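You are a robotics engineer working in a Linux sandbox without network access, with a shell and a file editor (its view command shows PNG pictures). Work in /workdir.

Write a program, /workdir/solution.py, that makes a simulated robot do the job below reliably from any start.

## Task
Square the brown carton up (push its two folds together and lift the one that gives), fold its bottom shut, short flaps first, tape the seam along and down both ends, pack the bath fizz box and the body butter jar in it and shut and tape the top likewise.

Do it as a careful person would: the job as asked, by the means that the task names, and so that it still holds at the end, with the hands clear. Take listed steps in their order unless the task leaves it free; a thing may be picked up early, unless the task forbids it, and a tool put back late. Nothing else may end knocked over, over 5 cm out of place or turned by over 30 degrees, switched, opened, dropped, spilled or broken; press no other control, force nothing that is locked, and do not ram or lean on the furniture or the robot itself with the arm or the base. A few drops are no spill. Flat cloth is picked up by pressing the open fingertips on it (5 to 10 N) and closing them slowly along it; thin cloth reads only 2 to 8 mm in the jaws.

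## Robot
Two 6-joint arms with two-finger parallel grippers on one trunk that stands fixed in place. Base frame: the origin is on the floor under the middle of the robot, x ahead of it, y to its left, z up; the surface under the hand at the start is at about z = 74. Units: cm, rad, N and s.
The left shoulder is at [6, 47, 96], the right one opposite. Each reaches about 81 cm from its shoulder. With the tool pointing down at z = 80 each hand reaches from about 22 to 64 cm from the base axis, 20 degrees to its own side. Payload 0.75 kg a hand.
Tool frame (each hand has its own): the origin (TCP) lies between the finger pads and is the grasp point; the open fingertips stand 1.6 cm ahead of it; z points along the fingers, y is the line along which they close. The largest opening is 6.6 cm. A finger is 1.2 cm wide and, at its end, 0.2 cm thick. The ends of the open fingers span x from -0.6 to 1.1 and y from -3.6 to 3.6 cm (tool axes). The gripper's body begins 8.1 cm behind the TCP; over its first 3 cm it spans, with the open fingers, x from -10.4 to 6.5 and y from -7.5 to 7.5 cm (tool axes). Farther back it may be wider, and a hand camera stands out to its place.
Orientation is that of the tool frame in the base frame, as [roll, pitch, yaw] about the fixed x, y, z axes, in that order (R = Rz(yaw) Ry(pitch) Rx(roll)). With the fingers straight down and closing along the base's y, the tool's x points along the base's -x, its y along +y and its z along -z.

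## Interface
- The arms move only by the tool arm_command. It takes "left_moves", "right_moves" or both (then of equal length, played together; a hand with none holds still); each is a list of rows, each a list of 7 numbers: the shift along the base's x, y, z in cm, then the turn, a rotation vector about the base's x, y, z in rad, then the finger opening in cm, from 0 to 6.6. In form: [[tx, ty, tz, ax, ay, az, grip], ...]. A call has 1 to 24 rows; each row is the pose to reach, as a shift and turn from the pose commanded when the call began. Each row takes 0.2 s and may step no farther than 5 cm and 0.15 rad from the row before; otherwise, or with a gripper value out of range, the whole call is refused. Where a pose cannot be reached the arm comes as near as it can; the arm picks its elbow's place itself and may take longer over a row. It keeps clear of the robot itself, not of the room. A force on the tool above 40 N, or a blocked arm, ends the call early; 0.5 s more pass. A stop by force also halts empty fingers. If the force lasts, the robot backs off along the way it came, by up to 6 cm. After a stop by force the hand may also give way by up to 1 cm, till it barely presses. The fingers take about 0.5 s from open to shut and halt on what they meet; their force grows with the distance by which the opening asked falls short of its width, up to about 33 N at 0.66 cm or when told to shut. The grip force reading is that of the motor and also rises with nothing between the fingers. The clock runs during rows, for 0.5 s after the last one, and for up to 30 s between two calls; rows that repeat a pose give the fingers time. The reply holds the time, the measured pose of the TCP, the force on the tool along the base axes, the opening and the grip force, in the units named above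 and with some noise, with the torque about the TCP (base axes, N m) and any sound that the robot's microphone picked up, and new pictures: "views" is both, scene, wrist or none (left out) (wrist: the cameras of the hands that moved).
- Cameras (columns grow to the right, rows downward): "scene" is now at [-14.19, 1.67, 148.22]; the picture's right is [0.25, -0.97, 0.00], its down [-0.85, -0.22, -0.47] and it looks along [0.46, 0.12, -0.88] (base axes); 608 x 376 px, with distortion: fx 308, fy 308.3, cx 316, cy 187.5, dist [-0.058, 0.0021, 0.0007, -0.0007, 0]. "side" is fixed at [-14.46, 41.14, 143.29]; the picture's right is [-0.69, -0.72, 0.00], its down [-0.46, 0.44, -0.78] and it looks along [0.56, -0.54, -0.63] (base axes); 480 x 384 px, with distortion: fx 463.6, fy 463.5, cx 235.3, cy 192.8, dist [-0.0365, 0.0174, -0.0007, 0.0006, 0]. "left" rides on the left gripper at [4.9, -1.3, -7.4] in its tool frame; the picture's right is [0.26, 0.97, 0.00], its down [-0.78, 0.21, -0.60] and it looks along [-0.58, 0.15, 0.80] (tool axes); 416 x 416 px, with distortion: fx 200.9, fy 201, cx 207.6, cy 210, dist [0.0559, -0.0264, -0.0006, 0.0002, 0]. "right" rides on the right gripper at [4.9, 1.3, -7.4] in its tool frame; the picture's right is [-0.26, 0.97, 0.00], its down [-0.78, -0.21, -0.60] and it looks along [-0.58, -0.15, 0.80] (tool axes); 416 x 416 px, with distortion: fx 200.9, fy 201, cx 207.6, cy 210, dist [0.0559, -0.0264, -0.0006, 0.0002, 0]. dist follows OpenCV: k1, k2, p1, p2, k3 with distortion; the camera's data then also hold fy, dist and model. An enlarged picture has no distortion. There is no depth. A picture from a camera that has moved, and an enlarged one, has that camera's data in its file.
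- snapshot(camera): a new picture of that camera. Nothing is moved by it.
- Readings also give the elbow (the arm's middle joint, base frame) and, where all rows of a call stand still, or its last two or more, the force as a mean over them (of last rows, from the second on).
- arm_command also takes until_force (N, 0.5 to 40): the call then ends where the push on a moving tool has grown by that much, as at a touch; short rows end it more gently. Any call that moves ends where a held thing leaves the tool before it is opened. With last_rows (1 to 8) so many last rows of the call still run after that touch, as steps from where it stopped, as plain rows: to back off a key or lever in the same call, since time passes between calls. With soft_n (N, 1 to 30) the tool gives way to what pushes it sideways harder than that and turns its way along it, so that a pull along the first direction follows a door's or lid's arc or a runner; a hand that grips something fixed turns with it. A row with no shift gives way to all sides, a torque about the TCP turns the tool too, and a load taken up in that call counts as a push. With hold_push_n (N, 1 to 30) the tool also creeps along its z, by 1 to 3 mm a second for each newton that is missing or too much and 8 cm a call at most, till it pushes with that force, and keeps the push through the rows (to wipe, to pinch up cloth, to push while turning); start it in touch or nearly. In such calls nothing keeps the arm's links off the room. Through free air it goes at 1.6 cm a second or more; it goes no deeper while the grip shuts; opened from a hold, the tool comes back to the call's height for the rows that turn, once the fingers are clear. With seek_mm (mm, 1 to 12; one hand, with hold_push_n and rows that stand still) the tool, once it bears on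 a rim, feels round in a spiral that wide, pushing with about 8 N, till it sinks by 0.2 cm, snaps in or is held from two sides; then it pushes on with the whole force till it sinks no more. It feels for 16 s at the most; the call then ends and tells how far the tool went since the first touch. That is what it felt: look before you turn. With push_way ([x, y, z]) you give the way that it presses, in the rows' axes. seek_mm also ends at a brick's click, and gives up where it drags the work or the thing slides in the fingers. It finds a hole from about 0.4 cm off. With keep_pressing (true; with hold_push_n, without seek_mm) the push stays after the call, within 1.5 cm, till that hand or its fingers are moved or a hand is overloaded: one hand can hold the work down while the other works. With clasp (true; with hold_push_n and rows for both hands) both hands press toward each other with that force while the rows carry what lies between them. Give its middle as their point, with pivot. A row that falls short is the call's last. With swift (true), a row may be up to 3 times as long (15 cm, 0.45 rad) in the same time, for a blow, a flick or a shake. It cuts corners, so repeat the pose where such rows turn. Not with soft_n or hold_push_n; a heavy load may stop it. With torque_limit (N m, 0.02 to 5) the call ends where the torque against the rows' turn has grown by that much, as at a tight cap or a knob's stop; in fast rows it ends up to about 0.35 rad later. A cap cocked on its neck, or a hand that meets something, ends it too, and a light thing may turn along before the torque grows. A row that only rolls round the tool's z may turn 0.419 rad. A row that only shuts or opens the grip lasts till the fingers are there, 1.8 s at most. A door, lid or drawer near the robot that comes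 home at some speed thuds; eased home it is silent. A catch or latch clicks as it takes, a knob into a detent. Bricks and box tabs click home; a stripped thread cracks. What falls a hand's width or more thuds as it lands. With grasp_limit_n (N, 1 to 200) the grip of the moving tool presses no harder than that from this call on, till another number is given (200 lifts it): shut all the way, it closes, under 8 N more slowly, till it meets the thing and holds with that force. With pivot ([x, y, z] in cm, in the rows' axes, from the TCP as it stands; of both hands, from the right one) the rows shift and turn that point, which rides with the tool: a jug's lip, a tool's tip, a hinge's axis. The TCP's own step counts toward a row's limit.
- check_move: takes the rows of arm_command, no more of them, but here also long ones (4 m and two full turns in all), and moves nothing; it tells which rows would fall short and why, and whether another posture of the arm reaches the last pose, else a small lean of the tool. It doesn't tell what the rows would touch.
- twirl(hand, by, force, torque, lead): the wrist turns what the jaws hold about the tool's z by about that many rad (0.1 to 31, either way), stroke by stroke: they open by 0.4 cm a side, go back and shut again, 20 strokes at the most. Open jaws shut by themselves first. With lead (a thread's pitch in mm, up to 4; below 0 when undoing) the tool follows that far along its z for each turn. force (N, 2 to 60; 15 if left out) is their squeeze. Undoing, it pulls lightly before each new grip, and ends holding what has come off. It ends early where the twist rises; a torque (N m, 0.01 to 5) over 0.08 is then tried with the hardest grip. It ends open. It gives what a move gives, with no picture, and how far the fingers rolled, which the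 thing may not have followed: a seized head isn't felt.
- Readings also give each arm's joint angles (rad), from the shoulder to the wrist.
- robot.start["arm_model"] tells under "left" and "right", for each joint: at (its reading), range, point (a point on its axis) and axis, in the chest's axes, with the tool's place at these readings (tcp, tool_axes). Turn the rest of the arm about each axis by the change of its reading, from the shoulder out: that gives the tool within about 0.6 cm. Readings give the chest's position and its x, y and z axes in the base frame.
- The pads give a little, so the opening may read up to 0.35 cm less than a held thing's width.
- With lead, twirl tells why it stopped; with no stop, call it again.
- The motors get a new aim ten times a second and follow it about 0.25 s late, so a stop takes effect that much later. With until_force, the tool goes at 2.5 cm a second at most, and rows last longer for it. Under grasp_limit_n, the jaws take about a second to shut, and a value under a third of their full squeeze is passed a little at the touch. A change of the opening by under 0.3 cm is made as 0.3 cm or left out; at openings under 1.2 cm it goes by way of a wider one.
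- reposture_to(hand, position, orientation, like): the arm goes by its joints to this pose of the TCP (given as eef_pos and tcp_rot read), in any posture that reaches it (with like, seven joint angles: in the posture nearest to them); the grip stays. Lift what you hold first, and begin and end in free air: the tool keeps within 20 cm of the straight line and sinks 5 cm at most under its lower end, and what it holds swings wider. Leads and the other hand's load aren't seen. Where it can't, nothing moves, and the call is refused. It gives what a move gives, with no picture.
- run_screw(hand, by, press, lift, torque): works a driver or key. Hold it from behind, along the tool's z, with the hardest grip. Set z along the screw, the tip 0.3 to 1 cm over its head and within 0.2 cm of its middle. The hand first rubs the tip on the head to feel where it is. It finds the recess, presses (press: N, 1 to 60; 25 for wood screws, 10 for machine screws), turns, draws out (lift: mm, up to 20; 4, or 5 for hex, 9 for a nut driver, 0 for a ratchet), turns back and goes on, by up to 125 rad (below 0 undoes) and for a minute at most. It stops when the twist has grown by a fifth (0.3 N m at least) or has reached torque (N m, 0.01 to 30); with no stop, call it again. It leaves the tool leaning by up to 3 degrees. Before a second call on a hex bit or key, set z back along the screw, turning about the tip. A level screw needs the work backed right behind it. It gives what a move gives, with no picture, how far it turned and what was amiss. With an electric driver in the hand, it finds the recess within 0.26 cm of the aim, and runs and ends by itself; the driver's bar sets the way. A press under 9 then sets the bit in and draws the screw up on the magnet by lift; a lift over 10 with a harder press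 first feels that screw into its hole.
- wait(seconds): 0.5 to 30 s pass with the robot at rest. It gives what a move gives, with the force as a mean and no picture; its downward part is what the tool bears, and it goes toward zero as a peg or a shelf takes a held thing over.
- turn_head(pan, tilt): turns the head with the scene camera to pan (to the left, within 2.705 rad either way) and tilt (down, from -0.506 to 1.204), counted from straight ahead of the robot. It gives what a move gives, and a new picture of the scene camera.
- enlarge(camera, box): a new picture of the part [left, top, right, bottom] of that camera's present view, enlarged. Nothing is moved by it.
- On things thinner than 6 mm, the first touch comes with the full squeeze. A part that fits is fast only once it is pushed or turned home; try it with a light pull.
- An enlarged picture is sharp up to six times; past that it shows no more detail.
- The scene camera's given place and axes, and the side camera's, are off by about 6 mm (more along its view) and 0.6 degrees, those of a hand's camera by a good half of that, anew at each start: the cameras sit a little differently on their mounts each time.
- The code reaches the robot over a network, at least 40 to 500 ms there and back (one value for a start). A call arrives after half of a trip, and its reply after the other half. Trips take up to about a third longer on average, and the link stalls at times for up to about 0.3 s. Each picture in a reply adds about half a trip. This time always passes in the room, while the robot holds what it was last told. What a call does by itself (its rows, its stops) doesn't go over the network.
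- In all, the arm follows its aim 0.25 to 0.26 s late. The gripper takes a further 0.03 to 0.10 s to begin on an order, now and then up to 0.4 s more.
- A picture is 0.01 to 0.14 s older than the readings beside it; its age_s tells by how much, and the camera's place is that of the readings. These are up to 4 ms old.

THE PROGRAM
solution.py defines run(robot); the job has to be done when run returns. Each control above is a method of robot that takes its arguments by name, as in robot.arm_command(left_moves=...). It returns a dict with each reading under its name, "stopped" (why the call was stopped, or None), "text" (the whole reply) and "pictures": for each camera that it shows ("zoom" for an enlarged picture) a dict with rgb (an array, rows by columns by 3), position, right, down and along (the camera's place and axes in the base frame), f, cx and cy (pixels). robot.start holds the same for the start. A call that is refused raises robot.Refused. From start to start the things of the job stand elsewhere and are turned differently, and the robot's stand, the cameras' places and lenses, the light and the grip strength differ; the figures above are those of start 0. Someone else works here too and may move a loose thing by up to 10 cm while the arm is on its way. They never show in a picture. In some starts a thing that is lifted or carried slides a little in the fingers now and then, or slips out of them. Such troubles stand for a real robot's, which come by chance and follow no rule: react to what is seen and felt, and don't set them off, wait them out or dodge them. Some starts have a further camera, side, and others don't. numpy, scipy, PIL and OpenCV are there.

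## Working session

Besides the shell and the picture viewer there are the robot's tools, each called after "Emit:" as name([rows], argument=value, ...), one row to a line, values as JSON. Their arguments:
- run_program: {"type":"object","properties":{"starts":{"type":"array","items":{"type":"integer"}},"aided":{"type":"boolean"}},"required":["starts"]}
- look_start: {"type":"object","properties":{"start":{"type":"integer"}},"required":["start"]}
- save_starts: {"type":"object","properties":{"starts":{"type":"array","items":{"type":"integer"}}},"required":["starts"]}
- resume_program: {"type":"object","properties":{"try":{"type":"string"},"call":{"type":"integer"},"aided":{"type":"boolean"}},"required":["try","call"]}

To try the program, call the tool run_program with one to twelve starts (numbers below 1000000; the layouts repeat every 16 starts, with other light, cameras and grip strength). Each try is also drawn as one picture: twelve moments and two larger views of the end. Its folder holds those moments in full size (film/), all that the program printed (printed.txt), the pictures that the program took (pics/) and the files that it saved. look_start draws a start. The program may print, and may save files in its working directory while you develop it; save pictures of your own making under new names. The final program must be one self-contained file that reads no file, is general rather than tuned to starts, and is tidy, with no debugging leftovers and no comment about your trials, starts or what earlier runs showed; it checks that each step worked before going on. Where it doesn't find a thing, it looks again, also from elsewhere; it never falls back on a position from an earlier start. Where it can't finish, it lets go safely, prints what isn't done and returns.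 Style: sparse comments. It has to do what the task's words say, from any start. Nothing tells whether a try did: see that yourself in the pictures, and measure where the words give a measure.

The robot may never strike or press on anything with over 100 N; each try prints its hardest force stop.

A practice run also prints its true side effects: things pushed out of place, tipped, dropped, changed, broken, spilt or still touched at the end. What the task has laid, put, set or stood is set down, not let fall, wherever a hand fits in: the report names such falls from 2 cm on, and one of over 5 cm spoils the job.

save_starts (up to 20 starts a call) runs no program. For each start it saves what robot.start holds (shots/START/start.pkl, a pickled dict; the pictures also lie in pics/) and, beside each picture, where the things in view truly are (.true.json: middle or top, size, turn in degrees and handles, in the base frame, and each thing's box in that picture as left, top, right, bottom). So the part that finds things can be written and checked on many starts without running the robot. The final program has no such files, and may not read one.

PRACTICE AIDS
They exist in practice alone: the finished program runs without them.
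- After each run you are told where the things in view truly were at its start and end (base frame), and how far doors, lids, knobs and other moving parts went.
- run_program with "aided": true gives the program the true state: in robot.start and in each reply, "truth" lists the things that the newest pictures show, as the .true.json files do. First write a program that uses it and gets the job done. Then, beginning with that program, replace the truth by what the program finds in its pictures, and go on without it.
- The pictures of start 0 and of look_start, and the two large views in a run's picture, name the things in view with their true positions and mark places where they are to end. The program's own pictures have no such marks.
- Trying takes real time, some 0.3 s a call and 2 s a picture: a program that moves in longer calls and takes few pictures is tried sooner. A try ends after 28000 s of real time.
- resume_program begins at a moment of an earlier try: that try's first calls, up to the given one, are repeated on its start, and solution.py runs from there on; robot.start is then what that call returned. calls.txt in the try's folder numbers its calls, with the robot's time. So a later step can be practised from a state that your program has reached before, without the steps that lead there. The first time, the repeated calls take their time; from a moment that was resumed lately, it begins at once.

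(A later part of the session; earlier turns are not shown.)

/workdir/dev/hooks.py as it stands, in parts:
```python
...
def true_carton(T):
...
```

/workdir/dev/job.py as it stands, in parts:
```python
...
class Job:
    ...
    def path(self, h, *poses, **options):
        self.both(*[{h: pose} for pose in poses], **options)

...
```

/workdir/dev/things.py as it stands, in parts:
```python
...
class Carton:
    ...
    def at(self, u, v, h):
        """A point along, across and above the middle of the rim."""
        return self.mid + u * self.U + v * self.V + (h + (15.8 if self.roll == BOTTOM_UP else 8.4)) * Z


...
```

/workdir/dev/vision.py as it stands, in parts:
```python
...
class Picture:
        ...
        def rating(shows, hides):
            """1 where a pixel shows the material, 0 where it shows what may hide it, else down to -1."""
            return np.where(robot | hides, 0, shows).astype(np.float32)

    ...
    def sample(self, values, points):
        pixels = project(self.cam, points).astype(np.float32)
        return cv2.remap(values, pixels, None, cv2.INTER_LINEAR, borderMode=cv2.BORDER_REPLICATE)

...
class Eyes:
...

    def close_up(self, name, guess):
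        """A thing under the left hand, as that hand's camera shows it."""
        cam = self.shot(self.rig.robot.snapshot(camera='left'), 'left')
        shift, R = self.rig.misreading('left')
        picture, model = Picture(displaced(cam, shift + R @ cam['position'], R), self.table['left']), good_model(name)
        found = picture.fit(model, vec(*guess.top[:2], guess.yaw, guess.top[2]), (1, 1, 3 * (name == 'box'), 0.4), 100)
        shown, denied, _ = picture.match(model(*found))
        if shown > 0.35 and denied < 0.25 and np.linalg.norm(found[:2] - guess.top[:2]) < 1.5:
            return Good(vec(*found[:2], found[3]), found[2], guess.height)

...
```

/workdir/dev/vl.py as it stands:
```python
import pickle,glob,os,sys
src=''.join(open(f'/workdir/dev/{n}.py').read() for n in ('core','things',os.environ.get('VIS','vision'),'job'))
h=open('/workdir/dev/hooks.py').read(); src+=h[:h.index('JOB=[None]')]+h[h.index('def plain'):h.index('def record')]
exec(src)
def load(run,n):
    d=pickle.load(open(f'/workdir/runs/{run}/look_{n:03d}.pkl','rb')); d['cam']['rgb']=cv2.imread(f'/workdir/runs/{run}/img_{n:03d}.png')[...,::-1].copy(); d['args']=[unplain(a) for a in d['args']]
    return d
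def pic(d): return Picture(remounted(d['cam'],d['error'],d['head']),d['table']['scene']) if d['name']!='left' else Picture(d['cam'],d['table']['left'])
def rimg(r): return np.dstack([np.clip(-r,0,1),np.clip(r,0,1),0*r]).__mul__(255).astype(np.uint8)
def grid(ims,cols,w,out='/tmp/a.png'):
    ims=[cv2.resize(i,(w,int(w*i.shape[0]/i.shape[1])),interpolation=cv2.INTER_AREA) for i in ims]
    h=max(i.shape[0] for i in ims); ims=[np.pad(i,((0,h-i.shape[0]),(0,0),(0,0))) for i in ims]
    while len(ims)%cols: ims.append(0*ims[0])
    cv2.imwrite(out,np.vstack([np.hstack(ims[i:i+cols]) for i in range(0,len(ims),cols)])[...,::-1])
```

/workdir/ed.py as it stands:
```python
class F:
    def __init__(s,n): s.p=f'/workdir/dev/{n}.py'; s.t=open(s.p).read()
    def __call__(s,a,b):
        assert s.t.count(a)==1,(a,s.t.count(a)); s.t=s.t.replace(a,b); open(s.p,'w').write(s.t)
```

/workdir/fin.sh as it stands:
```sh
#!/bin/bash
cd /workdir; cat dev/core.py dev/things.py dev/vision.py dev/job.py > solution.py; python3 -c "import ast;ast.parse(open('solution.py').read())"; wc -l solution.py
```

Emit:
run_program(starts=[1028,2016,1024,1049,1012,2003,2011,1036], aided=true)

```text
start 1028: the program ran to its end; ended at 927 s after 545 calls; force stops 0; side effects: none; picture: runs/092_start1028/film.png
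truly, at the start (base frame, cm): brown carton middle [31.5, -13.0, 74.2], turned -90.0 degrees; bath fizz box middle [39.8, 18.5, 77.4], turned -87.0 degrees; brown carton inside top [27.7, -13.0, 81.8], turned -90.0 degrees; body butter jar middle [30.7, 18.5, 77.6], turned -90.0 degrees; brown carton left wall middle [31.5, -10.0, 74.8], turned to 2.0 degrees (shut 90.0, open 0.0); brown carton left top flap middle [39.2, -10.0, 74.8], turned to 0.0 degrees (shut 90.0, open 0.0); brown carton left bottom flap middle [23.7, -10.0, 74.8], turned to 0.0 degrees (shut 90.0, open 0.0); brown carton front top flap middle [39.6, -13.0, 74.2], turned to 0.0 degrees (shut 90.0, open 0.0); brown carton front bottom flap middle [23.3, -13.0, 74.2], turned to 0.0 degrees (shut 90.0, open 0.0); brown carton back wall middle [31.5, -28.0, 75.1], turned to 178.0 degrees (shut 90.0, open 0.0); brown carton back top flap middle [39.6, -28.0, 75.1], turned to 0.0 degrees (shut 90.0, open 0.0); brown carton back bottom flap middle [23.3, -28.0, 75.1], turned to 0.0 degrees (shut 90.0, open 0.0); order board middle [35.0, 18.5, 74.4], turned -90.0 degrees; brown carton right wall middle [31.5, -31.0, 74.4], turned to 2.0 degrees (shut 90.0, open 0.0); brown carton right top flap middle [39.2, -31.0, 74.4], turned to -0.0 degrees (shut 90.0, open 0.0); brown carton right bottom flap middle [23.7, -31.0, 74.4], turned to -0.0 degrees (shut 90.0, open 0.0)
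truly, at the end (base frame, cm): bath fizz box middle [32.8, -6.6, 77.2], turned -12.0 degrees; brown carton inside top [36.2, -5.0, 74.8], turned -13.0 degrees; body butter jar middle [44.2, -5.0, 77.4], turned -112.0 degrees; red tape gun middle [36.2, -48.2, 76.9], turned 10.0 degrees; order board middle [35.0, 18.5, 74.4], turned -90.0 degrees; brown carton front top flap middle [37.1, -1.2, 82.8], turned to 90.3 degrees (shut 90.0, open 0.0); brown carton left top flap middle [29.7, -3.4, 82.4], turned to 90.0 degrees (shut 90.0, open 0.0); brown carton left wall middle [26.0, -2.6, 78.5], turned to 88.7 degrees (shut 90.0, open 0.0); brown carton back top flap middle [35.7, -8.8, 82.8], turned to 90.2 degrees (shut 90.0, open 0.0); brown carton right top flap middle [43.1, -6.7, 82.4], turned to 90.0 degrees (shut 90.0, open 0.0); brown carton left bottom flap middle [29.7, -3.4, 74.5], turned to 89.7 degrees (shut 90.0, open 0.0); brown carton front bottom flap middle [37.1, -1.2, 74.2], turned to 90.0 degrees (shut 90.0, open 0.0); brown carton back wall middle [34.8, -12.5, 78.5], turned to 91.3 degrees (shut 90.0, open 0.0); brown carton right wall middle [46.8, -7.5, 78.5], turned to 88.7 degrees (shut 90.0, open 0.0)
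truly, parts that move: brown carton left wall turns from 90 (shut) to 0 (open) degrees: 2 at the start, 2 to 135 on the way, 88.7 at the end; brown carton left top flap turns from 90 (shut) to 0 (open) degrees: 0 at the start, -0.6 to 103.4 on the way, 90 at the end; brown carton left bottom flap turns from 90 (shut) to 0 (open) degrees: 0 at the start, 0 to 101.9 on the way, 89.7 at the end; brown carton front top flap turns from 90 (shut) to 0 (open) degrees: 0 at the start, -94.7 to 90.3 on the way, 90.3 at the end; brown carton front bottom flap turns from 90 (shut) to 0 (open) degrees: 0 at the start, -94.4 to 90.3 on the way, 90 at the end; brown carton back wall turns from 90 (shut) to 0 (open) degrees: 178 at the start, 45 to 178 on the way, 91.3 at the end; brown carton back top flap turns from 90 (shut) to 0 (open) degrees: 0 at the start, -100 to 90.6 on the way, 90.2 at the end; brown carton back bottom flap turns from 90 (shut) to 0 (open) degrees: 0 at the start, -99.7 to 90.6 on the way, 90 at the end
done

start 2016: the program ran to its end; ended at 822 s after 495 calls; force stops 0; side effects: none; picture: runs/092_start2016/film.png
truly, at the start (base frame, cm): brown carton middle [34.3, -10.8, 74.2], turned -63.0 degrees; bath fizz box middle [46.1, 22.5, 77.4], turned -85.0 degrees; brown carton inside top [31.0, -12.5, 81.8], turned -63.0 degrees; body butter jar middle [37.0, 22.1, 77.6], turned -88.0 degrees; brown carton back wall middle [41.1, -24.1, 75.1], turned to 178.0 degrees (shut 90.0, open 0.0); brown carton back bottom flap middle [33.8, -27.8, 75.1], turned to 0.0 degrees (shut 90.0, open 0.0); brown carton back top flap middle [48.4, -20.5, 75.1], turned to 0.0 degrees (shut 90.0, open 0.0); brown carton left wall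 middle [33.0, -8.1, 74.8], turned to 2.0 degrees (shut 90.0, open 0.0); brown carton front bottom flap middle [27.1, -14.5, 74.2], turned to 0.0 degrees (shut 90.0, open 0.0); brown carton left bottom flap middle [26.0, -11.6, 74.8], turned to 0.0 degrees (shut 90.0, open 0.0); brown carton front top flap middle [41.6, -7.1, 74.2], turned to 0.0 degrees (shut 90.0, open 0.0); brown carton left top flap middle [39.9, -4.6, 74.8], turned to 0.0 degrees (shut 90.0, open 0.0); order board middle [41.3, 22.3, 74.4], turned -88.0 degrees; carton leaflet middle [69.3, -14.0, 87.3], turned -85.0 degrees; red tape gun middle [41.0, -48.0, 76.9], turned 10.0 degrees
truly, at the end (base frame, cm): brown carton middle [40.2, 2.9, 78.5], turned -14.0 degrees; bath fizz box middle [34.5, -6.0, 77.2], turned -14.0 degrees; brown carton inside top [38.4, -4.6, 74.8], turned -14.0 degrees; body butter jar middle [46.1, -4.6, 77.4], turned -122.0 degrees; red tape gun middle [40.3, -47.8, 76.9], turned 10.0 degrees; brown carton left top flap middle [31.5, -3.0, 82.4], turned to 90.0 degrees (shut 90.0, open 0.0); brown carton front top flap middle [39.3, -0.8, 82.8], turned to 90.3 degrees (shut 90.0, open 0.0); order board middle [41.3, 22.3, 74.4], turned -88.0 degrees; brown carton left wall middle [27.8, -2.0, 78.5], turned to 91.5 degrees (shut 90.0, open 0.0); brown carton back top flap middle [37.1, -8.2, 82.8], turned to 90.2 degrees (shut 90.0, open 0.0); brown carton right top flap middle [44.9, -6.0, 82.4], turned to 90.0 degrees (shut 90.0, open 0.0); brown carton left bottom flap middle [31.5, -3.0, 74.5], turned to 89.7 degrees (shut 90.0, open 0.0); brown carton front bottom flap middle [39.3, -0.8, 74.2], turned to 90.0 degrees (shut 90.0, open 0.0); brown carton back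 wall middle [36.2, -11.9, 78.5], turned to 88.5 degrees (shut 90.0, open 0.0); brown carton back bottom flap middle [37.1, -8.2, 74.2], turned to 90.0 degrees (shut 90.0, open 0.0); brown carton right wall middle [48.6, -7.0, 78.5], turned to 91.5 degrees (shut 90.0, open 0.0)
truly, parts that move: brown carton back wall turns from 90 (shut) to 0 (open) degrees: 178 at the start, 45 to 178 on the way, 88.5 at the end; brown carton back bottom flap turns from 90 (shut) to 0 (open) degrees: 0 at the start, -97.1 to 90.8 on the way, 90 at the end; brown carton back top flap turns from 90 (shut) to 0 (open) degrees: 0 at the start, -98.6 to 90.8 on the way, 90.2 at the end; brown carton left wall turns from 90 (shut) to 0 (open) degrees: 2 at the start, 2 to 135 on the way, 91.5 at the end; brown carton front bottom flap turns from 90 (shut) to 0 (open) degrees: 0 at the start, -99.8 to 90.3 on the way, 90 at the end; brown carton left bottom flap turns from 90 (shut) to 0 (open) degrees: 0 at the start, 0 to 106.1 on the way, 89.7 at the end; brown carton front top flap turns from 90 (shut) to 0 (open) degrees: 0 at the start, -98.6 to 90.3 on the way, 90.3 at the end; brown carton left top flap turns from 90 (shut) to 0 (open) degrees: 0 at the start, 0 to 107 on the way, 90 at the end
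done

start 1024: the program ran to its end; ended at 829 s after 516 calls; force stops 0; side effects: none; picture: runs/092_start1024/film.png
truly, at the start (base frame, cm): brown carton middle [34.3, -10.8, 74.2], turned -63.0 degrees; bath fizz box middle [46.1, 22.5, 77.4], turned -85.0 degrees; brown carton inside top [31.0, -12.5, 81.8], turned -63.0 degrees; body butter jar middle [37.0, 22.1, 77.6], turned -88.0 degrees; brown carton left wall middle [33.0, -8.1, 74.8], turned to 2.0 degrees (shut 90.0, open 0.0); brown carton front top flap middle [41.6, -7.1, 74.2], turned to 0.0 degrees (shut 90.0, open 0.0); brown carton back wall middle [41.1, -24.1, 75.1], turned to 178.0 degrees (shut 90.0, open 0.0); brown carton left top flap middle [39.9, -4.6, 74.8], turned to 0.0 degrees (shut 90.0, open 0.0); brown carton back top flap middle [48.4, -20.5, 75.1], turned to 0.0 degrees (shut 90.0, open 0.0); brown carton front bottom flap middle [27.1, -14.5, 74.2], turned to 0.0 degrees (shut 90.0, open 0.0); brown carton left bottom flap middle [26.0, -11.6, 74.8], turned to 0.0 degrees (shut 90.0, open 0.0); brown carton right wall middle [42.5, -26.8, 74.4], turned to 2.0 degrees (shut 90.0, open 0.0); brown carton back bottom flap middle [33.8, -27.8, 75.1], turned to 0.0 degrees (shut 90.0, open 0.0); brown carton right bottom flap middle [35.6, -30.3, 74.4], turned to -0.0 degrees (shut 90.0, open 0.0); order board middle [41.3, 22.3, 74.4], turned -88.0 degrees; carton leaflet middle [69.3, -14.0, 87.3], turned -85.0 degrees
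truly, at the end (base frame, cm): bath fizz box middle [34.4, -5.6, 77.2], turned -10.0 degrees; brown carton inside top [37.8, -4.0, 74.8], turned -11.0 degrees; body butter jar middle [45.6, -3.5, 77.4], turned -120.0 degrees; red tape gun middle [40.7, -48.1, 76.9], turned 11.0 degrees; brown carton front top flap middle [38.5, -0.2, 82.8], turned to 90.3 degrees (shut 90.0, open 0.0); brown carton left top flap middle [31.1, -2.7, 82.4], turned to 90.0 degrees (shut 90.0, open 0.0); order board middle [41.3, 22.3, 74.4], turned -88.0 degrees; brown carton left wall middle [27.3, -2.0, 78.5], turned to 89.8 degrees (shut 90.0, open 0.0); brown carton back top flap middle [37.1, -7.8, 82.8], turned to 90.1 degrees (shut 90.0, open 0.0); brown carton right top flap middle [44.5, -5.3, 82.4], turned to 90.0 degrees (shut 90.0, open 0.0); brown carton left bottom flap middle [31.1, -2.7, 74.5], turned to 89.7 degrees (shut 90.0, open 0.0); brown carton front bottom flap middle [38.5, -0.2, 74.2], turned to 90.0 degrees (shut 90.0, open 0.0); brown carton back wall middle [36.4, -11.6, 78.5], turned to 90.2 degrees (shut 90.0, open 0.0); brown carton right wall middle [48.3, -6.1, 78.5], turned to 89.8 degrees (shut 90.0, open 0.0); brown carton back bottom flap middle [37.1, -7.8, 74.2], turned to 90.0 degrees (shut 90.0, open 0.0); brown carton right bottom flap middle [44.5, -5.3, 74.5], turned to 89.7 degrees (shut 90.0, open 0.0)
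truly, parts that move: brown carton left wall turns from 90 (shut) to 0 (open) degrees: 2 at the start, 2 to 135 on the way, 89.8 at the end; brown carton front top flap turns from 90 (shut) to 0 (open) degrees: 0 at the start, -97.8 to 90.3 on the way, 90.3 at the end; brown carton back wall turns from 90 (shut) to 0 (open) degrees: 178 at the start, 45 to 178 on the way, 90.2 at the end; brown carton left top flap turns from 90 (shut) to 0 (open) degrees: 0 at the start, 0 to 104.1 on the way, 90 at the end; brown carton back top flap turns from 90 (shut) to 0 (open) degrees: 0 at the start, -100.9 to 90.8 on the way, 90.1 at the end; brown carton front bottom flap turns from 90 (shut) to 0 (open) degrees: 0 at the start, -98.9 to 90.3 on the way, 90 at the end; brown carton left bottom flap turns from 90 (shut) to 0 (open) degrees: 0 at the start, 0 to 104.6 on the way, 89.7 at the end; brown carton right wall turns from 90 (shut) to 0 (open) degrees: 2 at the start, 2 to 135 on the way, 89.8 at the end
retry t=326 tape stopped in row 9 (right hand): the held thing left the tool; the comma
done

start 1049: the program ran to its end; ended at 837 s after 540 calls; force stops 0; side effects: none; picture: runs/092_start1049/film.png
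truly, at the start (base frame, cm): brown carton middle [40.0, -9.5, 74.2], turned -92.0 degrees; bath fizz box middle [46.8, 14.5, 77.4], turned -94.0 degrees; brown carton inside top [36.3, -9.4, 81.8], turned -92.0 degrees; body butter jar middle [37.8, 15.7, 77.6], turned -97.0 degrees; brown carton back wall middle [39.4, -24.5, 75.1], turned to 178.0 degrees (shut 90.0, open 0.0); brown carton back bottom flap middle [31.3, -24.2, 75.1], turned to 0.0 degrees (shut 90.0, open 0.0); brown carton back top flap middle [47.6, -24.8, 75.1], turned to 0.0 degrees (shut 90.0, open 0.0); brown carton left wall middle [40.1, -6.5, 74.8], turned to 2.0 degrees (shut 90.0, open 0.0); brown carton front bottom flap middle [31.9, -9.3, 74.2], turned to 0.0 degrees (shut 90.0, open 0.0); brown carton left bottom flap middle [32.3, -6.3, 74.8], turned to 0.0 degrees (shut 90.0, open 0.0); brown carton front top flap middle [48.1, -9.8, 74.2], turned to 0.0 degrees (shut 90.0, open 0.0); brown carton left top flap middle [47.8, -6.8, 74.8], turned to 0.0 degrees (shut 90.0, open 0.0); order board middle [42.0, 15.1, 74.4], turned -97.0 degrees; carton leaflet middle [70.5, -12.5, 87.3], turned -100.0 degrees; red tape gun middle [41.0, -53.0, 76.9], turned 10.0 degrees
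truly, at the end (base frame, cm): brown carton middle [38.5, 3.3, 78.5], turned -12.0 degrees; bath fizz box middle [33.0, -5.8, 77.2], turned -15.0 degrees; brown carton inside top [36.9, -4.2, 74.8], turned -12.0 degrees; body butter jar middle [44.5, -4.2, 77.4], turned -128.0 degrees; red tape gun middle [40.8, -52.8, 76.9], turned 11.0 degrees; brown carton front top flap middle [37.7, -0.4, 82.8], turned to 90.3 degrees (shut 90.0, open 0.0); brown carton left top flap middle [30.0, -2.8, 82.4], turned to 90.0 degrees (shut 90.0, open 0.0); order board middle [42.0, 15.1, 74.4], turned -97.0 degrees; brown carton left wall middle [26.3, -2.0, 78.5], turned to 90.8 degrees (shut 90.0, open 0.0); brown carton back top flap middle [35.9, -7.9, 82.8], turned to 90.2 degrees (shut 90.0, open 0.0); brown carton right top flap middle [43.5, -5.5, 82.4], turned to 90.0 degrees (shut 90.0, open 0.0); brown carton left bottom flap middle [30.0, -2.8, 74.5], turned to 89.7 degrees (shut 90.0, open 0.0); brown carton front bottom flap middle [37.7, -0.4, 74.2], turned to 90.0 degrees (shut 90.0, open 0.0); brown carton back wall middle [35.1, -11.7, 78.5], turned to 89.2 degrees (shut 90.0, open 0.0); brown carton right wall middle [47.2, -6.4, 78.5], turned to 90.8 degrees (shut 90.0, open 0.0); brown carton back bottom flap middle [35.9, -7.9, 74.2], turned to 90.0 degrees (shut 90.0, open 0.0)
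truly, parts that move: brown carton back wall turns from 90 (shut) to 0 (open) degrees: 178 at the start, 45 to 178 on the way, 89.2 at the end; brown carton back bottom flap turns from 90 (shut) to 0 (open) degrees: 0 at the start, -98 to 90.7 on the way, 90 at the end; brown carton back top flap turns from 90 (shut) to 0 (open) degrees: 0 at the start, -99.4 to 90.6 on the way, 90.2 at the end; brown carton left wall turns from 90 (shut) to 0 (open) degrees: 2 at the start, 2 to 135 on the way, 90.8 at the end; brown carton front bottom flap turns from 90 (shut) to 0 (open) degrees: 0 at the start, -97 to 90.3 on the way, 90 at the end; brown carton left bottom flap turns from 90 (shut) to 0 (open) degrees: 0 at the start, 0 to 102.6 on the way, 89.7 at the end; brown carton front top flap turns from 90 (shut) to 0 (open) degrees: 0 at the start, -94.7 to 90.3 on the way, 90.3 at the end; brown carton left top flap turns from 90 (shut) to 0 (open) degrees: 0 at the start, -0.3 to 105.8 on the way, 90 at the end
done

start 1012: the program ran to its end; ended at 940 s after 511 calls; force stops 0; side effects: none; picture: runs/092_start1012/film.png
truly, at the start (base frame, cm): brown carton middle [31.4, -13.0, 74.2], turned -90.0 degrees; bath fizz box middle [39.8, 18.5, 77.4], turned -87.0 degrees; brown carton inside top [27.7, -13.0, 81.8], turned -90.0 degrees; body butter jar middle [30.7, 18.5, 77.6], turned -90.0 degrees; brown carton left wall middle [31.4, -10.0, 74.8], turned to 2.0 degrees (shut 90.0, open 0.0); brown carton left top flap middle [39.2, -10.0, 74.8], turned to 0.0 degrees (shut 90.0, open 0.0); brown carton front top flap middle [39.6, -13.0, 74.2], turned to 0.0 degrees (shut 90.0, open 0.0); brown carton left bottom flap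 middle [23.7, -10.0, 74.8], turned to 0.0 degrees (shut 90.0, open 0.0); brown carton front bottom flap middle [23.3, -13.0, 74.2], turned to 0.0 degrees (shut 90.0, open 0.0); brown carton back wall middle [31.4, -28.0, 75.1], turned to 178.0 degrees (shut 90.0, open 0.0); order board middle [35.0, 18.5, 74.4], turned -90.0 degrees; brown carton back top flap middle [39.6, -28.0, 75.1], turned to 0.0 degrees (shut 90.0, open 0.0); brown carton back bottom flap middle [23.3, -28.0, 75.1], turned to 0.0 degrees (shut 90.0, open 0.0); red tape gun middle [36.0, -48.0, 76.9], turned 10.0 degrees; carton leaflet middle [72.0, -15.0, 87.3], turned -90.0 degrees
truly, at the end (base frame, cm): brown carton middle [38.3, 2.8, 78.5], turned -12.0 degrees; bath fizz box middle [32.8, -6.5, 77.2], turned -11.0 degrees; brown carton inside top [36.7, -4.7, 74.8], turned -12.0 degrees; body butter jar middle [44.0, -4.6, 77.4], turned -110.0 degrees; red tape gun middle [35.9, -48.2, 76.9], turned 11.0 degrees; brown carton front top flap middle [37.5, -0.9, 82.8], turned to 90.3 degrees (shut 90.0, open 0.0); order board middle [35.0, 18.5, 74.4], turned -90.0 degrees; brown carton left top flap middle [30.0, -3.3, 82.4], turned to 90.0 degrees (shut 90.0, open 0.0); brown carton left wall middle [26.3, -2.5, 78.5], turned to 89.6 degrees (shut 90.0, open 0.0); brown carton back top flap middle [36.0, -8.5, 82.8], turned to 90.2 degrees (shut 90.0, open 0.0); brown carton right top flap middle [43.4, -6.2, 82.4], turned to 90.0 degrees (shut 90.0, open 0.0); brown carton left bottom flap middle [30.0, -3.3, 74.5], turned to 89.7 degrees (shut 90.0, open 0.0); brown carton front bottom flap middle [37.5, -0.9, 74.2], turned to 90.0 degrees (shut 90.0, open 0.0); brown carton back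 wall middle [35.2, -12.2, 78.5], turned to 90.4 degrees (shut 90.0, open 0.0); brown carton right wall middle [47.2, -7.0, 78.5], turned to 89.6 degrees (shut 90.0, open 0.0)
truly, parts that move: brown carton left wall turns from 90 (shut) to 0 (open) degrees: 2 at the start, 2 to 135 on the way, 89.6 at the end; brown carton left top flap turns from 90 (shut) to 0 (open) degrees: 0 at the start, -1.3 to 106.5 on the way, 90 at the end; brown carton front top flap turns from 90 (shut) to 0 (open) degrees: 0 at the start, -95.5 to 90.3 on the way, 90.3 at the end; brown carton left bottom flap turns from 90 (shut) to 0 (open) degrees: 0 at the start, 0 to 97.8 on the way, 89.7 at the end; brown carton front bottom flap turns from 90 (shut) to 0 (open) degrees: 0 at the start, -96.7 to 90.3 on the way, 90 at the end; brown carton back wall turns from 90 (shut) to 0 (open) degrees: 178 at the start, 45 to 178 on the way, 90.4 at the end; brown carton back top flap turns from 90 (shut) to 0 (open) degrees: 0 at the start, -100.2 to 91 on the way, 90.2 at the end; brown carton back bottom flap turns from 90 (shut) to 0 (open) degrees: 0 at the start, -98 to 90.4 on the way, 90 at the end
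retry t=596 pack_box the box is not to be seen
done

start 2003: the program ran to its end; ended at 855 s after 543 calls; force stops 0; side effects: none; picture: runs/092_start2003/film.png
truly, at the start (base frame, cm): brown carton middle [36.4, -13.0, 74.2], turned -90.0 degrees; bath fizz box middle [44.8, 18.5, 77.4], turned -87.0 degrees; brown carton inside top [32.7, -13.0, 81.8], turned -90.0 degrees; body butter jar middle [35.7, 18.5, 77.6], turned -90.0 degrees; order board middle [40.0, 18.5, 74.4], turned -90.0 degrees; brown carton left bottom flap middle [28.7, -10.0, 74.8], turned to 0.0 degrees (shut 90.0, open 0.0); brown carton front bottom flap middle [28.3, -13.0, 74.2], turned to 0.0 degrees (shut 90.0, open 0.0); brown carton left wall middle [36.4, -10.0, 74.8], turned to 2.0 degrees (shut 90.0, open 0.0); brown carton back bottom flap middle [28.3, -28.0, 75.1], turned to 0.0 degrees (shut 90.0, open 0.0); brown carton left top flap middle [44.2, -10.0, 74.8], turned to 0.0 degrees (shut 90.0, open 0.0); brown carton back wall middle [36.4, -28.0, 75.1], turned to 178.0 degrees (shut 90.0, open 0.0); brown carton front top flap middle [44.6, -13.0, 74.2], turned to 0.0 degrees (shut 90.0, open 0.0); brown carton right bottom flap middle [28.7, -31.0, 74.4], turned to -0.0 degrees (shut 90.0, open 0.0); brown carton right wall middle [36.4, -31.0, 74.4], turned to 2.0 degrees (shut 90.0, open 0.0); brown carton back top flap middle [44.6, -28.0, 75.1], turned to 0.0 degrees (shut 90.0, open 0.0); brown carton right top flap middle [44.2, -31.0, 74.4], turned to -0.0 degrees (shut 90.0, open 0.0)
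truly, at the end (base frame, cm): bath fizz box middle [33.0, -5.9, 77.2], turned -15.0 degrees; brown carton inside top [37.2, -4.5, 74.8], turned -15.0 degrees; body butter jar middle [44.8, -4.8, 77.4], turned -123.0 degrees; red tape gun middle [40.7, -47.7, 76.9], turned 8.0 degrees; brown carton front top flap middle [38.2, -0.8, 82.8], turned to 90.3 degrees (shut 90.0, open 0.0); brown carton left top flap middle [30.5, -2.8, 82.4], turned to 90.0 degrees (shut 90.0, open 0.0); order board middle [40.0, 18.5, 74.4], turned -90.0 degrees; brown carton left wall middle [26.8, -1.7, 78.5], turned to 90.4 degrees (shut 90.0, open 0.0); brown carton back top flap middle [36.0, -8.2, 82.8], turned to 90.1 degrees (shut 90.0, open 0.0); brown carton right top flap middle [43.7, -6.3, 82.4], turned to 90.0 degrees (shut 90.0, open 0.0); brown carton left bottom flap middle [30.5, -2.8, 74.5], turned to 89.7 degrees (shut 90.0, open 0.0); brown carton front bottom flap middle [38.2, -0.8, 74.2], turned to 90.0 degrees (shut 90.0, open 0.0); brown carton back wall middle [35.0, -11.9, 78.5], turned to 89.6 degrees (shut 90.0, open 0.0)
truly, parts that move: brown carton left bottom flap turns from 90 (shut) to 0 (open) degrees: 0 at the start, 0 to 104.6 on the way, 89.7 at the end; brown carton front bottom flap turns from 90 (shut) to 0 (open) degrees: 0 at the start, -94.6 to 90.3 on the way, 90 at the end; brown carton left wall turns from 90 (shut) to 0 (open) degrees: 2 at the start, 2 to 135 on the way, 90.4 at the end; brown carton back bottom flap turns from 90 (shut) to 0 (open) degrees: 0 at the start, -101.2 to 90.8 on the way, 90 at the end; brown carton left top flap turns from 90 (shut) to 0 (open) degrees: 0 at the start, -0.4 to 103.8 on the way, 90 at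 the end; brown carton back wall turns from 90 (shut) to 0 (open) degrees: 178 at the start, 45 to 178 on the way, 89.6 at the end; brown carton front top flap turns from 90 (shut) to 0 (open) degrees: 0 at the start, -94.3 to 90.3 on the way, 90.3 at the end; brown carton right bottom flap turns from 90 (shut) to 0 (open) degrees: -0 at the start, -0 to 104.3 on the way, 89.7 at the end
done

start 2011: the program ran to its end; ended at 881 s after 501 calls; force stops 0; side effects: none; picture: runs/092_start2011/film.png
truly, at the start (base frame, cm): brown carton middle [40.9, -8.8, 74.2], turned -82.0 degrees; bath fizz box middle [44.4, 21.3, 77.4], turned -87.0 degrees; brown carton inside top [37.2, -9.3, 81.8], turned -82.0 degrees; body butter jar middle [35.3, 21.3, 77.6], turned -90.0 degrees; brown carton back wall middle [42.9, -23.6, 75.1], turned to 178.0 degrees (shut 90.0, open 0.0); brown carton back bottom flap middle [34.8, -24.7, 75.1], turned to 0.0 degrees (shut 90.0, open 0.0); brown carton right wall middle [43.3, -26.6, 74.4], turned to 2.0 degrees (shut 90.0, open 0.0); brown carton back top flap middle [51.0, -22.5, 75.1], turned to 0.0 degrees (shut 90.0, open 0.0); brown carton right bottom flap middle [35.6, -27.7, 74.4], turned to -0.0 degrees (shut 90.0, open 0.0); order board middle [39.6, 21.3, 74.4], turned -90.0 degrees; brown carton right top flap middle [51.0, -25.6, 74.4], turned to -0.0 degrees (shut 90.0, open 0.0); brown carton front bottom flap middle [32.8, -9.9, 74.2], turned to 0.0 degrees (shut 90.0, open 0.0); brown carton left wall middle [40.5, -5.8, 74.8], turned to 2.0 degrees (shut 90.0, open 0.0); brown carton left bottom flap middle [32.8, -6.8, 74.8], turned to 0.0 degrees (shut 90.0, open 0.0);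 brown carton front top flap middle [48.9, -7.7, 74.2], turned to 0.0 degrees (shut 90.0, open 0.0); brown carton left top flap middle [48.1, -4.7, 74.8], turned to 0.0 degrees (shut 90.0, open 0.0)
truly, at the end (base frame, cm): brown carton middle [39.2, 2.3, 78.5], turned -14.0 degrees; bath fizz box middle [33.9, -6.6, 77.2], turned -15.0 degrees; brown carton inside top [37.4, -5.1, 74.8], turned -14.0 degrees; body butter jar middle [44.7, -5.3, 77.4], turned -124.0 degrees; red tape gun middle [40.9, -48.2, 76.9], turned 8.0 degrees; brown carton front top flap middle [38.3, -1.4, 82.8], turned to 90.3 degrees (shut 90.0, open 0.0); brown carton left top flap middle [30.6, -3.6, 82.4], turned to 90.0 degrees (shut 90.0, open 0.0); order board middle [39.6, 21.3, 74.4], turned -90.0 degrees; brown carton left wall middle [26.9, -2.6, 78.5], turned to 91.2 degrees (shut 90.0, open 0.0); brown carton back top flap middle [36.2, -8.8, 82.8], turned to 90.2 degrees (shut 90.0, open 0.0); brown carton right top flap middle [44.0, -6.6, 82.4], turned to 90.0 degrees (shut 90.0, open 0.0); brown carton left bottom flap middle [30.6, -3.6, 74.5], turned to 89.7 degrees (shut 90.0, open 0.0); brown carton front bottom flap middle [38.3, -1.4, 74.2], turned to 90.0 degrees (shut 90.0, open 0.0); brown carton back wall middle [35.3, -12.5, 78.5], turned to 88.8 degrees (shut 90.0, open 0.0); brown carton right wall middle [47.7, -7.6, 78.5], turned to 91.2 degrees (shut 90.0, open 0.0); brown carton back bottom flap middle [36.2, -8.8, 74.2], turned to 90.0 degrees (shut 90.0, open 0.0)
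truly, parts that move: brown carton back wall turns from 90 (shut) to 0 (open) degrees: 178 at the start, 45 to 178 on the way, 88.8 at the end; brown carton back bottom flap turns from 90 (shut) to 0 (open) degrees: 0 at the start, -97.5 to 90.9 on the way, 90 at the end; brown carton right wall turns from 90 (shut) to 0 (open) degrees: 2 at the start, 2 to 135 on the way, 91.2 at the end; brown carton back top flap turns from 90 (shut) to 0 (open) degrees: 0 at the start, -97.3 to 91 on the way, 90.2 at the end; brown carton right bottom flap turns from 90 (shut) to 0 (open) degrees: -0 at the start, -0 to 105.1 on the way, 89.7 at the end; brown carton right top flap turns from 90 (shut) to 0 (open) degrees: -0 at the start, -0 to 101.5 on the way, 90 at the end; brown carton front bottom flap turns from 90 (shut) to 0 (open) degrees: 0 at the start, -97.8 to 90.3 on the way, 90 at the end; brown carton left wall turns from 90 (shut) to 0 (open) degrees: 2 at the start, 2 to 135 on the way, 91.2 at the end
retry t=570 pack_box the box is not to be seen
done

start 1036: the program ran to its end; ended at 958 s after 494 calls; force stops 0; side effects: none; picture: runs/092_start1036/film.png
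truly, at the start (base frame, cm): brown carton middle [34.7, -1.9, 74.2], turned -87.0 degrees; bath fizz box middle [46.5, 24.7, 77.4], turned -86.0 degrees; brown carton inside top [31.0, -2.1, 81.8], turned -87.0 degrees; body butter jar middle [37.4, 24.5, 77.6], turned -89.0 degrees; order board middle [41.7, 24.6, 74.4], turned -89.0 degrees; brown carton left wall middle [34.6, 1.1, 74.8], turned to 2.0 degrees (shut 90.0, open 0.0); brown carton back wall middle [35.6, -16.9, 75.1], turned to 178.0 degrees (shut 90.0, open 0.0); brown carton front bottom flap middle [26.6, -2.4, 74.2], turned to 0.0 degrees (shut 90.0, open 0.0); brown carton left bottom flap middle [26.9, 0.6, 74.8], turned to 0.0 degrees (shut 90.0, open 0.0); brown carton front top flap middle [42.9, -1.5, 74.2], turned to 0.0 degrees (shut 90.0, open 0.0); brown carton left top flap middle [42.3, 1.5, 74.8], turned to 0.0 degrees (shut 90.0, open 0.0); brown carton back bottom flap middle [27.4, -17.4, 75.1], turned to 0.0 degrees (shut 90.0, open 0.0); brown carton back top flap middle [43.7, -16.5, 75.1], turned to 0.0 degrees (shut 90.0, open 0.0); carton leaflet middle [73.2, -5.2, 87.3], turned -96.0 degrees; red tape gun middle [41.0, -43.0, 76.9], turned 10.0 degrees
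truly, at the end (base frame, cm): bath fizz box middle [33.5, -4.8, 77.2], turned -13.0 degrees; brown carton inside top [37.2, -3.6, 74.8], turned -13.0 degrees; body butter jar middle [44.7, -3.5, 77.4], turned -129.0 degrees; brown carton front top flap middle [38.1, 0.2, 82.8], turned to 90.3 degrees (shut 90.0, open 0.0); brown carton left top flap middle [30.5, -2.0, 82.4], turned to 90.0 degrees (shut 90.0, open 0.0); red tape gun middle [41.0, -43.0, 76.9], turned 10.0 degrees; brown carton left wall middle [26.8, -1.1, 78.5], turned to 89.9 degrees (shut 90.0, open 0.0); order board middle [41.7, 24.6, 74.4], turned -89.0 degrees; brown carton back top flap middle [36.3, -7.4, 82.8], turned to 90.2 degrees (shut 90.0, open 0.0); brown carton right top flap middle [43.9, -5.2, 82.4], turned to 90.0 degrees (shut 90.0, open 0.0); brown carton left bottom flap middle [30.5, -2.0, 74.5], turned to 89.7 degrees (shut 90.0, open 0.0); brown carton back wall middle [35.4, -11.1, 78.5], turned to 90.1 degrees (shut 90.0, open 0.0); brown carton right wall middle [47.6, -6.1, 78.5], turned to 89.9 degrees (shut 90.0, open 0.0); brown carton back bottom flap middle [36.3, -7.4, 74.2], turned to 90.0 degrees (shut 90.0, open 0.0)
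truly, parts that move: brown carton left wall turns from 90 (shut) to 0 (open) degrees: 2 at the start, 2 to 135 on the way, 89.9 at the end; brown carton back wall turns from 90 (shut) to 0 (open) degrees: 178 at the start, 45 to 178 on the way, 90.1 at the end; brown carton front bottom flap turns from 90 (shut) to 0 (open) degrees: 0 at the start, -98.2 to 90.3 on the way, 90 at the end; brown carton left bottom flap turns from 90 (shut) to 0 (open) degrees: 0 at the start, 0 to 103.1 on the way, 89.7 at the end; brown carton front top flap turns from 90 (shut) to 0 (open) degrees: 0 at the start, -97.1 to 90.3 on the way, 90.3 at the end; brown carton left top flap turns from 90 (shut) to 0 (open) degrees: 0 at the start, -0.1 to 105.7 on the way, 90 at the end; brown carton back bottom flap turns from 90 (shut) to 0 (open) degrees: 0 at the start, -96.5 to 91.1 on the way, 90 at the end; brown carton back top flap turns from 90 (shut) to 0 (open) degrees: 0 at the start, -98 to 90.9 on the way, 90.2 at the end
done
```

```bash
cd /workdir; for r in runs/092_*; do echo ${r:14} $(grep -E "SEE (good|close_up)" $r/log.txt | sed -E 's/SEE (good|close_up) \S+/\1/; s/ err//; s/good/g/; s/close_up/C/; s/-0\.0/0/g; s/0\././g; s/m=//' | tr -s ' ' | sed 's/$/ |/'); done; head -12 tw.py | cut -c1-200; head -8 tp.py | cut -c1-200
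```

```text
1012 g -.2,-.1,.0 .83,.01,.00 | g 0,-.1,.0 .28,.00,.00 | g -.2,-.1,.0 .78,.01,.00 | C NONE .64,.29,.00 | g -.2,-.1,.0 .78,.01,.00 | C NONE .55,.40,.00 | g -.1,-.1,.0 .30,.00,.00 | C .7,.4,-.2 .60,.00,.00 |
1024 g .0,-.2,.0 .86,.03,.01 | g 0,-.2,.0 .32,.00,.00 | g .1,-.1,.0 .83,.07,.01 | C .0,.0,.1 .94,.00,.00 | g .0,-.2,.0 .32,.00,.00 | C .1,-.1,-.3 .54,.00,.01 |
1028 g 0,-.1,.0 .88,.01,.01 | g 0,-.1,.0 .25,.00,.00 | g .0,-.1,.0 .84,.01,.01 | C .0,.4,.6 .92,.00,.00 | g 0,-.1,.0 .25,.00,.00 | C .3,-.1,.1 .60,.00,.01 |
1036 g -.1,-.2,.0 .87,.01,.01 | g -.1,-.1,.0 .36,.00,.00 | g -.1,-.1,.0 .84,.02,.00 | C -.4,-.1,-.2 .95,.00,.00 | g -.1,-.2,.0 .37,.00,.00 | C .3,-.2,-.4 .53,.00,.00 |
1049 g 0,-.1,.0 .93,.01,.01 | g -.1,-.2,.0 .37,.00,.00 | g 0,-.1,.0 .86,.02,.00 | C -.3,.3,.1 .96,.00,.00 | g -.1,-.2,.0 .38,.00,.00 | C .2,-.4,-.3 .60,.00,.00 |
2003 g -.1,-.2,.0 .85,.02,.01 | g -.1,-.3,.0 .23,.00,.00 | g -.1,-.2,.0 .77,.04,.00 | C -.1,.4,.1 .95,.00,.00 | g -.1,-.2,.0 .24,.00,.00 | C 0,-.3,-.3 .51,.00,.00 |
2011 g 0,0,.0 .91,.01,.01 | g -.1,.0,.0 .30,.00,.00 | g 0,0,.0 .87,.01,.00 | C NONE .63,.31,.00 | g 0,0,.0 .87,.01,.00 | C -.1,-.1,.1 .93,.00,.00 | g 0,0,.0 .31,.00,.00 | C .3,.2,-.2 .59,.00,.00 |
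2016 g 0,0,.0 .89,.01,.01 | g 0,.0,.0 .39,.00,.00 | g 0,.0,.0 .86,.01,.01 | C -.3,.9,.8 .94,.00,.00 | g 0,.0,.0 .39,.00,.00 | C -.6,0,.0 .60,.00,.01 |
#!/usr/bin/env python3
"""tw.py RUN.. : roller track on the walls and top"""
import sys,re,glob
for d in sys.argv[1:]:
  for f in sorted(glob.glob(f'/workdir/runs/{d}*/log.txt')):
    st=0; out={}
    for l in open(f):
        if l.startswith('== '): st=int(l.split()[1])
        if st not in(5,12): continue
        m=re.search(r'roller (\S+) d=\S+ lean=(\S+) T=(\S+)',l); h=re.search(r'heard=(.*)',l)
        if l.startswith('RETRY'): out.setdefault(st,[]).append('RETRY')
        if not m: continue
#!/usr/bin/env python3
"""tp.py RUN.. : montage of the pictures of the taped checks"""
import sys,glob,pickle,cv2,numpy as np
ims=[]
for d in sys.argv[1:]:
  for r in sorted(glob.glob(f'/workdir/runs/{d}*')):
    for f in sorted(glob.glob(r+'/look_*.pkl')):
        p=pickle.load(open(f,'rb'))
```

```bash
cd /workdir/dev && python3 - <<'E'
from vl import *
ims=[]
for run in('092_start1012','092_start2011'):
    for f in sorted(glob.glob(f'../runs/{run}/look_*.pkl')):
        e=pickle.load(open(f,'rb'))
        if e['kind']=='close_up' and e['args'][0]=='box':
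            d=load(run,int(f[-7:-4])); P=pic(d); ims.append(np.vstack([P.cam['rgb'],rimg(P.rating['box'])])); print(np.exp(d['table']['left']))
grid(ims,4,200)
E
cd ..; ./tp.py 092
```

```text
[186.73 228.12 209.74]
[186.73 228.12 209.74]
[195.46 227.35 193.04]
[195.46 227.35 193.04]
```

View /tmp/a.png

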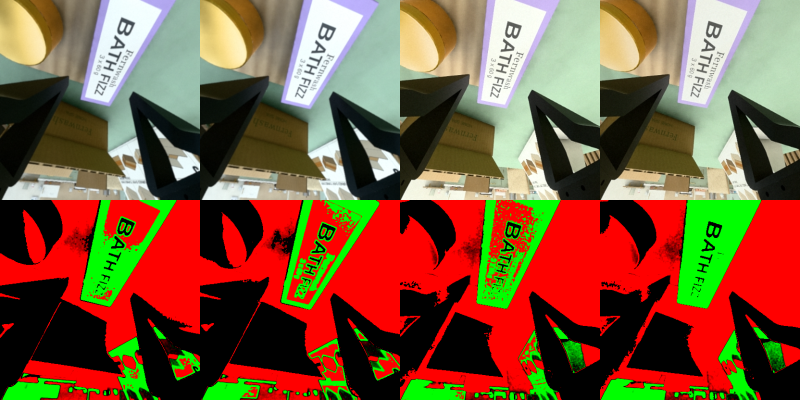

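View /tmp/tp.png

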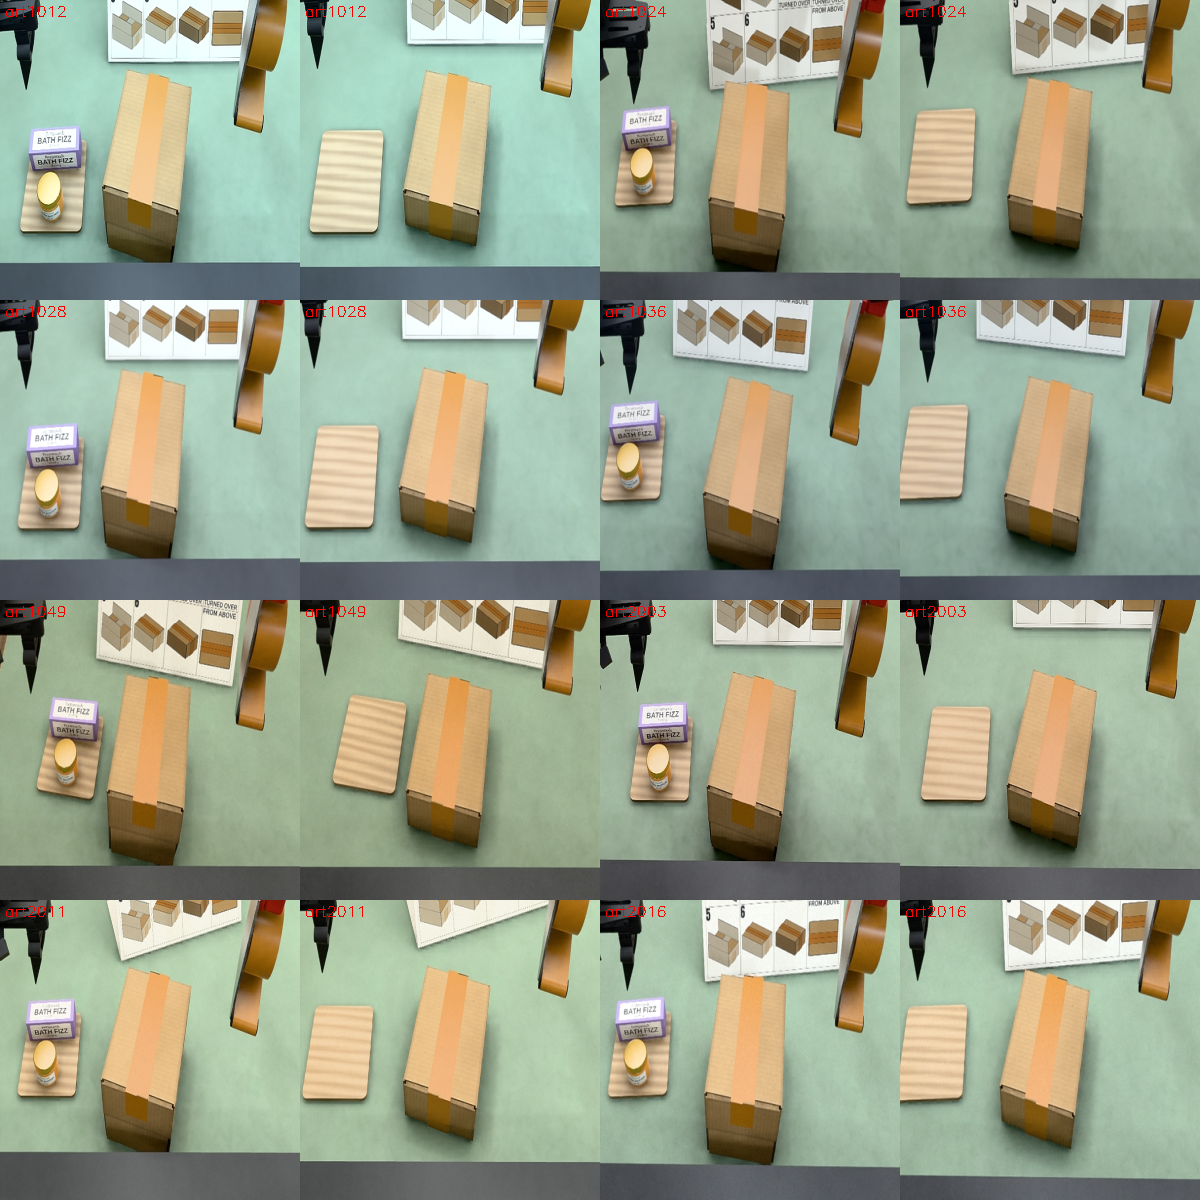

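```bash
cd /workdir && python3 - <<'E'
import sys; sys.path.insert(0,'/workdir')
from ed import F
rep=F('vision')
rep("'box': rating(pale, gold > 0),","'box': rating(pale, (gold > 0) | burnt[..., 1] & (pale < 0)),")
E
cd dev; cat > e24.py <<'E'
from vl import *
R=[]
for f in sorted(glob.glob('../runs/0[89]*/look_*.pkl')):
    e=pickle.load(open(f,'rb'))
    if e['kind']=='taped':
        run=f.split('/')[2]; d=load(run,int(f[-7:-4])); P=pic(d); c=d['args'][0]; t=true_carton(d['truth']) if d['truth'] else None
        places = [(u, 0.8) for u in range(-9, 10, 2)] + [(-10.9, -1), (-10.9, -2)]
        hues = P.sample(P.hue, [[c.at(u, v, h) for v in (-0.6, 0.6, -6, -5, 5, 6)] for u, h in places])
        k = np.linalg.norm(hues[:, :2] - np.median(hues[:, 2:], 1, keepdims=True), axis=2)
        R.append((t is not None and t.roll==c.roll,np.sort(k.ravel())[2],k[-2:].min(),np.median(k[:-2]),run[:3]+run[9:].rjust(5,'_'),e['tag'][:4]))
for ok in(True,False):
    r=[x for x in R if x[0]==ok]; print(ok,len(r))
    for i in(1,2,3): print('  ',' '.join(f'{x[i]:.3f}@{x[4]}{x[5]}' for x in sorted(r,key=lambda x:x[i]*(1 if ok else -1))[:7]))
E
python3 e24.py
```

```text
True 77
   0.021@081___45tape 0.025@081___45tape 0.051@081___38tape 0.063@087___36turn 0.072@087___46turn 0.073@081___47tape 0.073@087___46tape
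   0.001@081___45tape 0.010@081___45tape 0.012@081___38tape 0.897@092_1028tape 0.915@087___36tape 0.928@092_1012tape 0.950@092_2016tape
   0.080@087___46turn 0.083@092_2003tape 0.085@087___46tape 0.087@092_2003turn 0.088@081___47tape 0.089@087___46tape 0.090@081___47turn
False 25
   0.043@081___43turn 0.039@088___51turn 0.038@087___36turn 0.037@081___38turn 0.031@088___54turn 0.031@092_2016turn 0.029@092_1049turn
   0.049@081___43turn 0.036@087___36turn 0.035@088___51turn 0.031@081___38turn 0.021@088___57turn 0.020@081___40turn 0.020@092_1049turn
   0.311@081___46turn 0.234@092_1024turn 0.225@081___47turn 0.223@088___51turn 0.218@092_2003turn 0.180@081___38turn 0.180@092_1036turn
```

```bash
cd /workdir && python3 - <<'E'
import sys; sys.path.insert(0,'/workdir')
from ed import F
rep=F('vision')
rep("return np.sum(contrast < 0.045) < 3 and contrast[-2:].min() > 0.1","return np.sum(contrast < 0.035) < 4 and contrast[-2:].min() > 0.25")
E
./fin.sh; awk 'length>120{print FILENAME":"FNR": "length}' dev/core.py dev/things.py dev/vision.py dev/job.py | tr '\n' ' '; python3 - <<'E'
import ast,re,collections
s=open('/workdir/solution.py').read(); t=ast.parse(s)
words=collections.Counter(re.findall(r'[A-Za-z_]\w*',s))
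for n in ast.walk(t):
    if isinstance(n,(ast.FunctionDef,ast.ClassDef)) and words[n.name]<2: print('unused',n.name)
    if isinstance(n,ast.Name) and isinstance(n.ctx,ast.Store) and words[n.id]<2: print('unused var',n.id)
    if isinstance(n,ast.FunctionDef):
        loads={m.id for m in ast.walk(n) if isinstance(m,ast.Name) and isinstance(m.ctx,ast.Load)}
        st={m.id for m in ast.walk(n) if isinstance(m,ast.Name) and isinstance(m.ctx,ast.Store)}|{a.arg for a in n.args.args}
        u=st-loads-{'_','self'}
        if u: print(n.name,u)
for w in('cams','Stopped','Dropped','about_y','swing','shift'): print(w,words[w])
E
```

```text
1743 solution.py
dev/vision.py:96: 127 dev/vision.py:148: 122 dev/vision.py:166: 124 dev/vision.py:186: 123 dev/vision.py:313: 123 dev/vision.py:401: 122 dev/job.py:152: 139 dev/job.py:178: 125 dev/job.py:416: 122 dev/job.py:454: 121 dev/job.py:466: 127 dev/job.py:585: 122 cams 2
Stopped 3
Dropped 2
about_y 5
swing 12
shift 13
```

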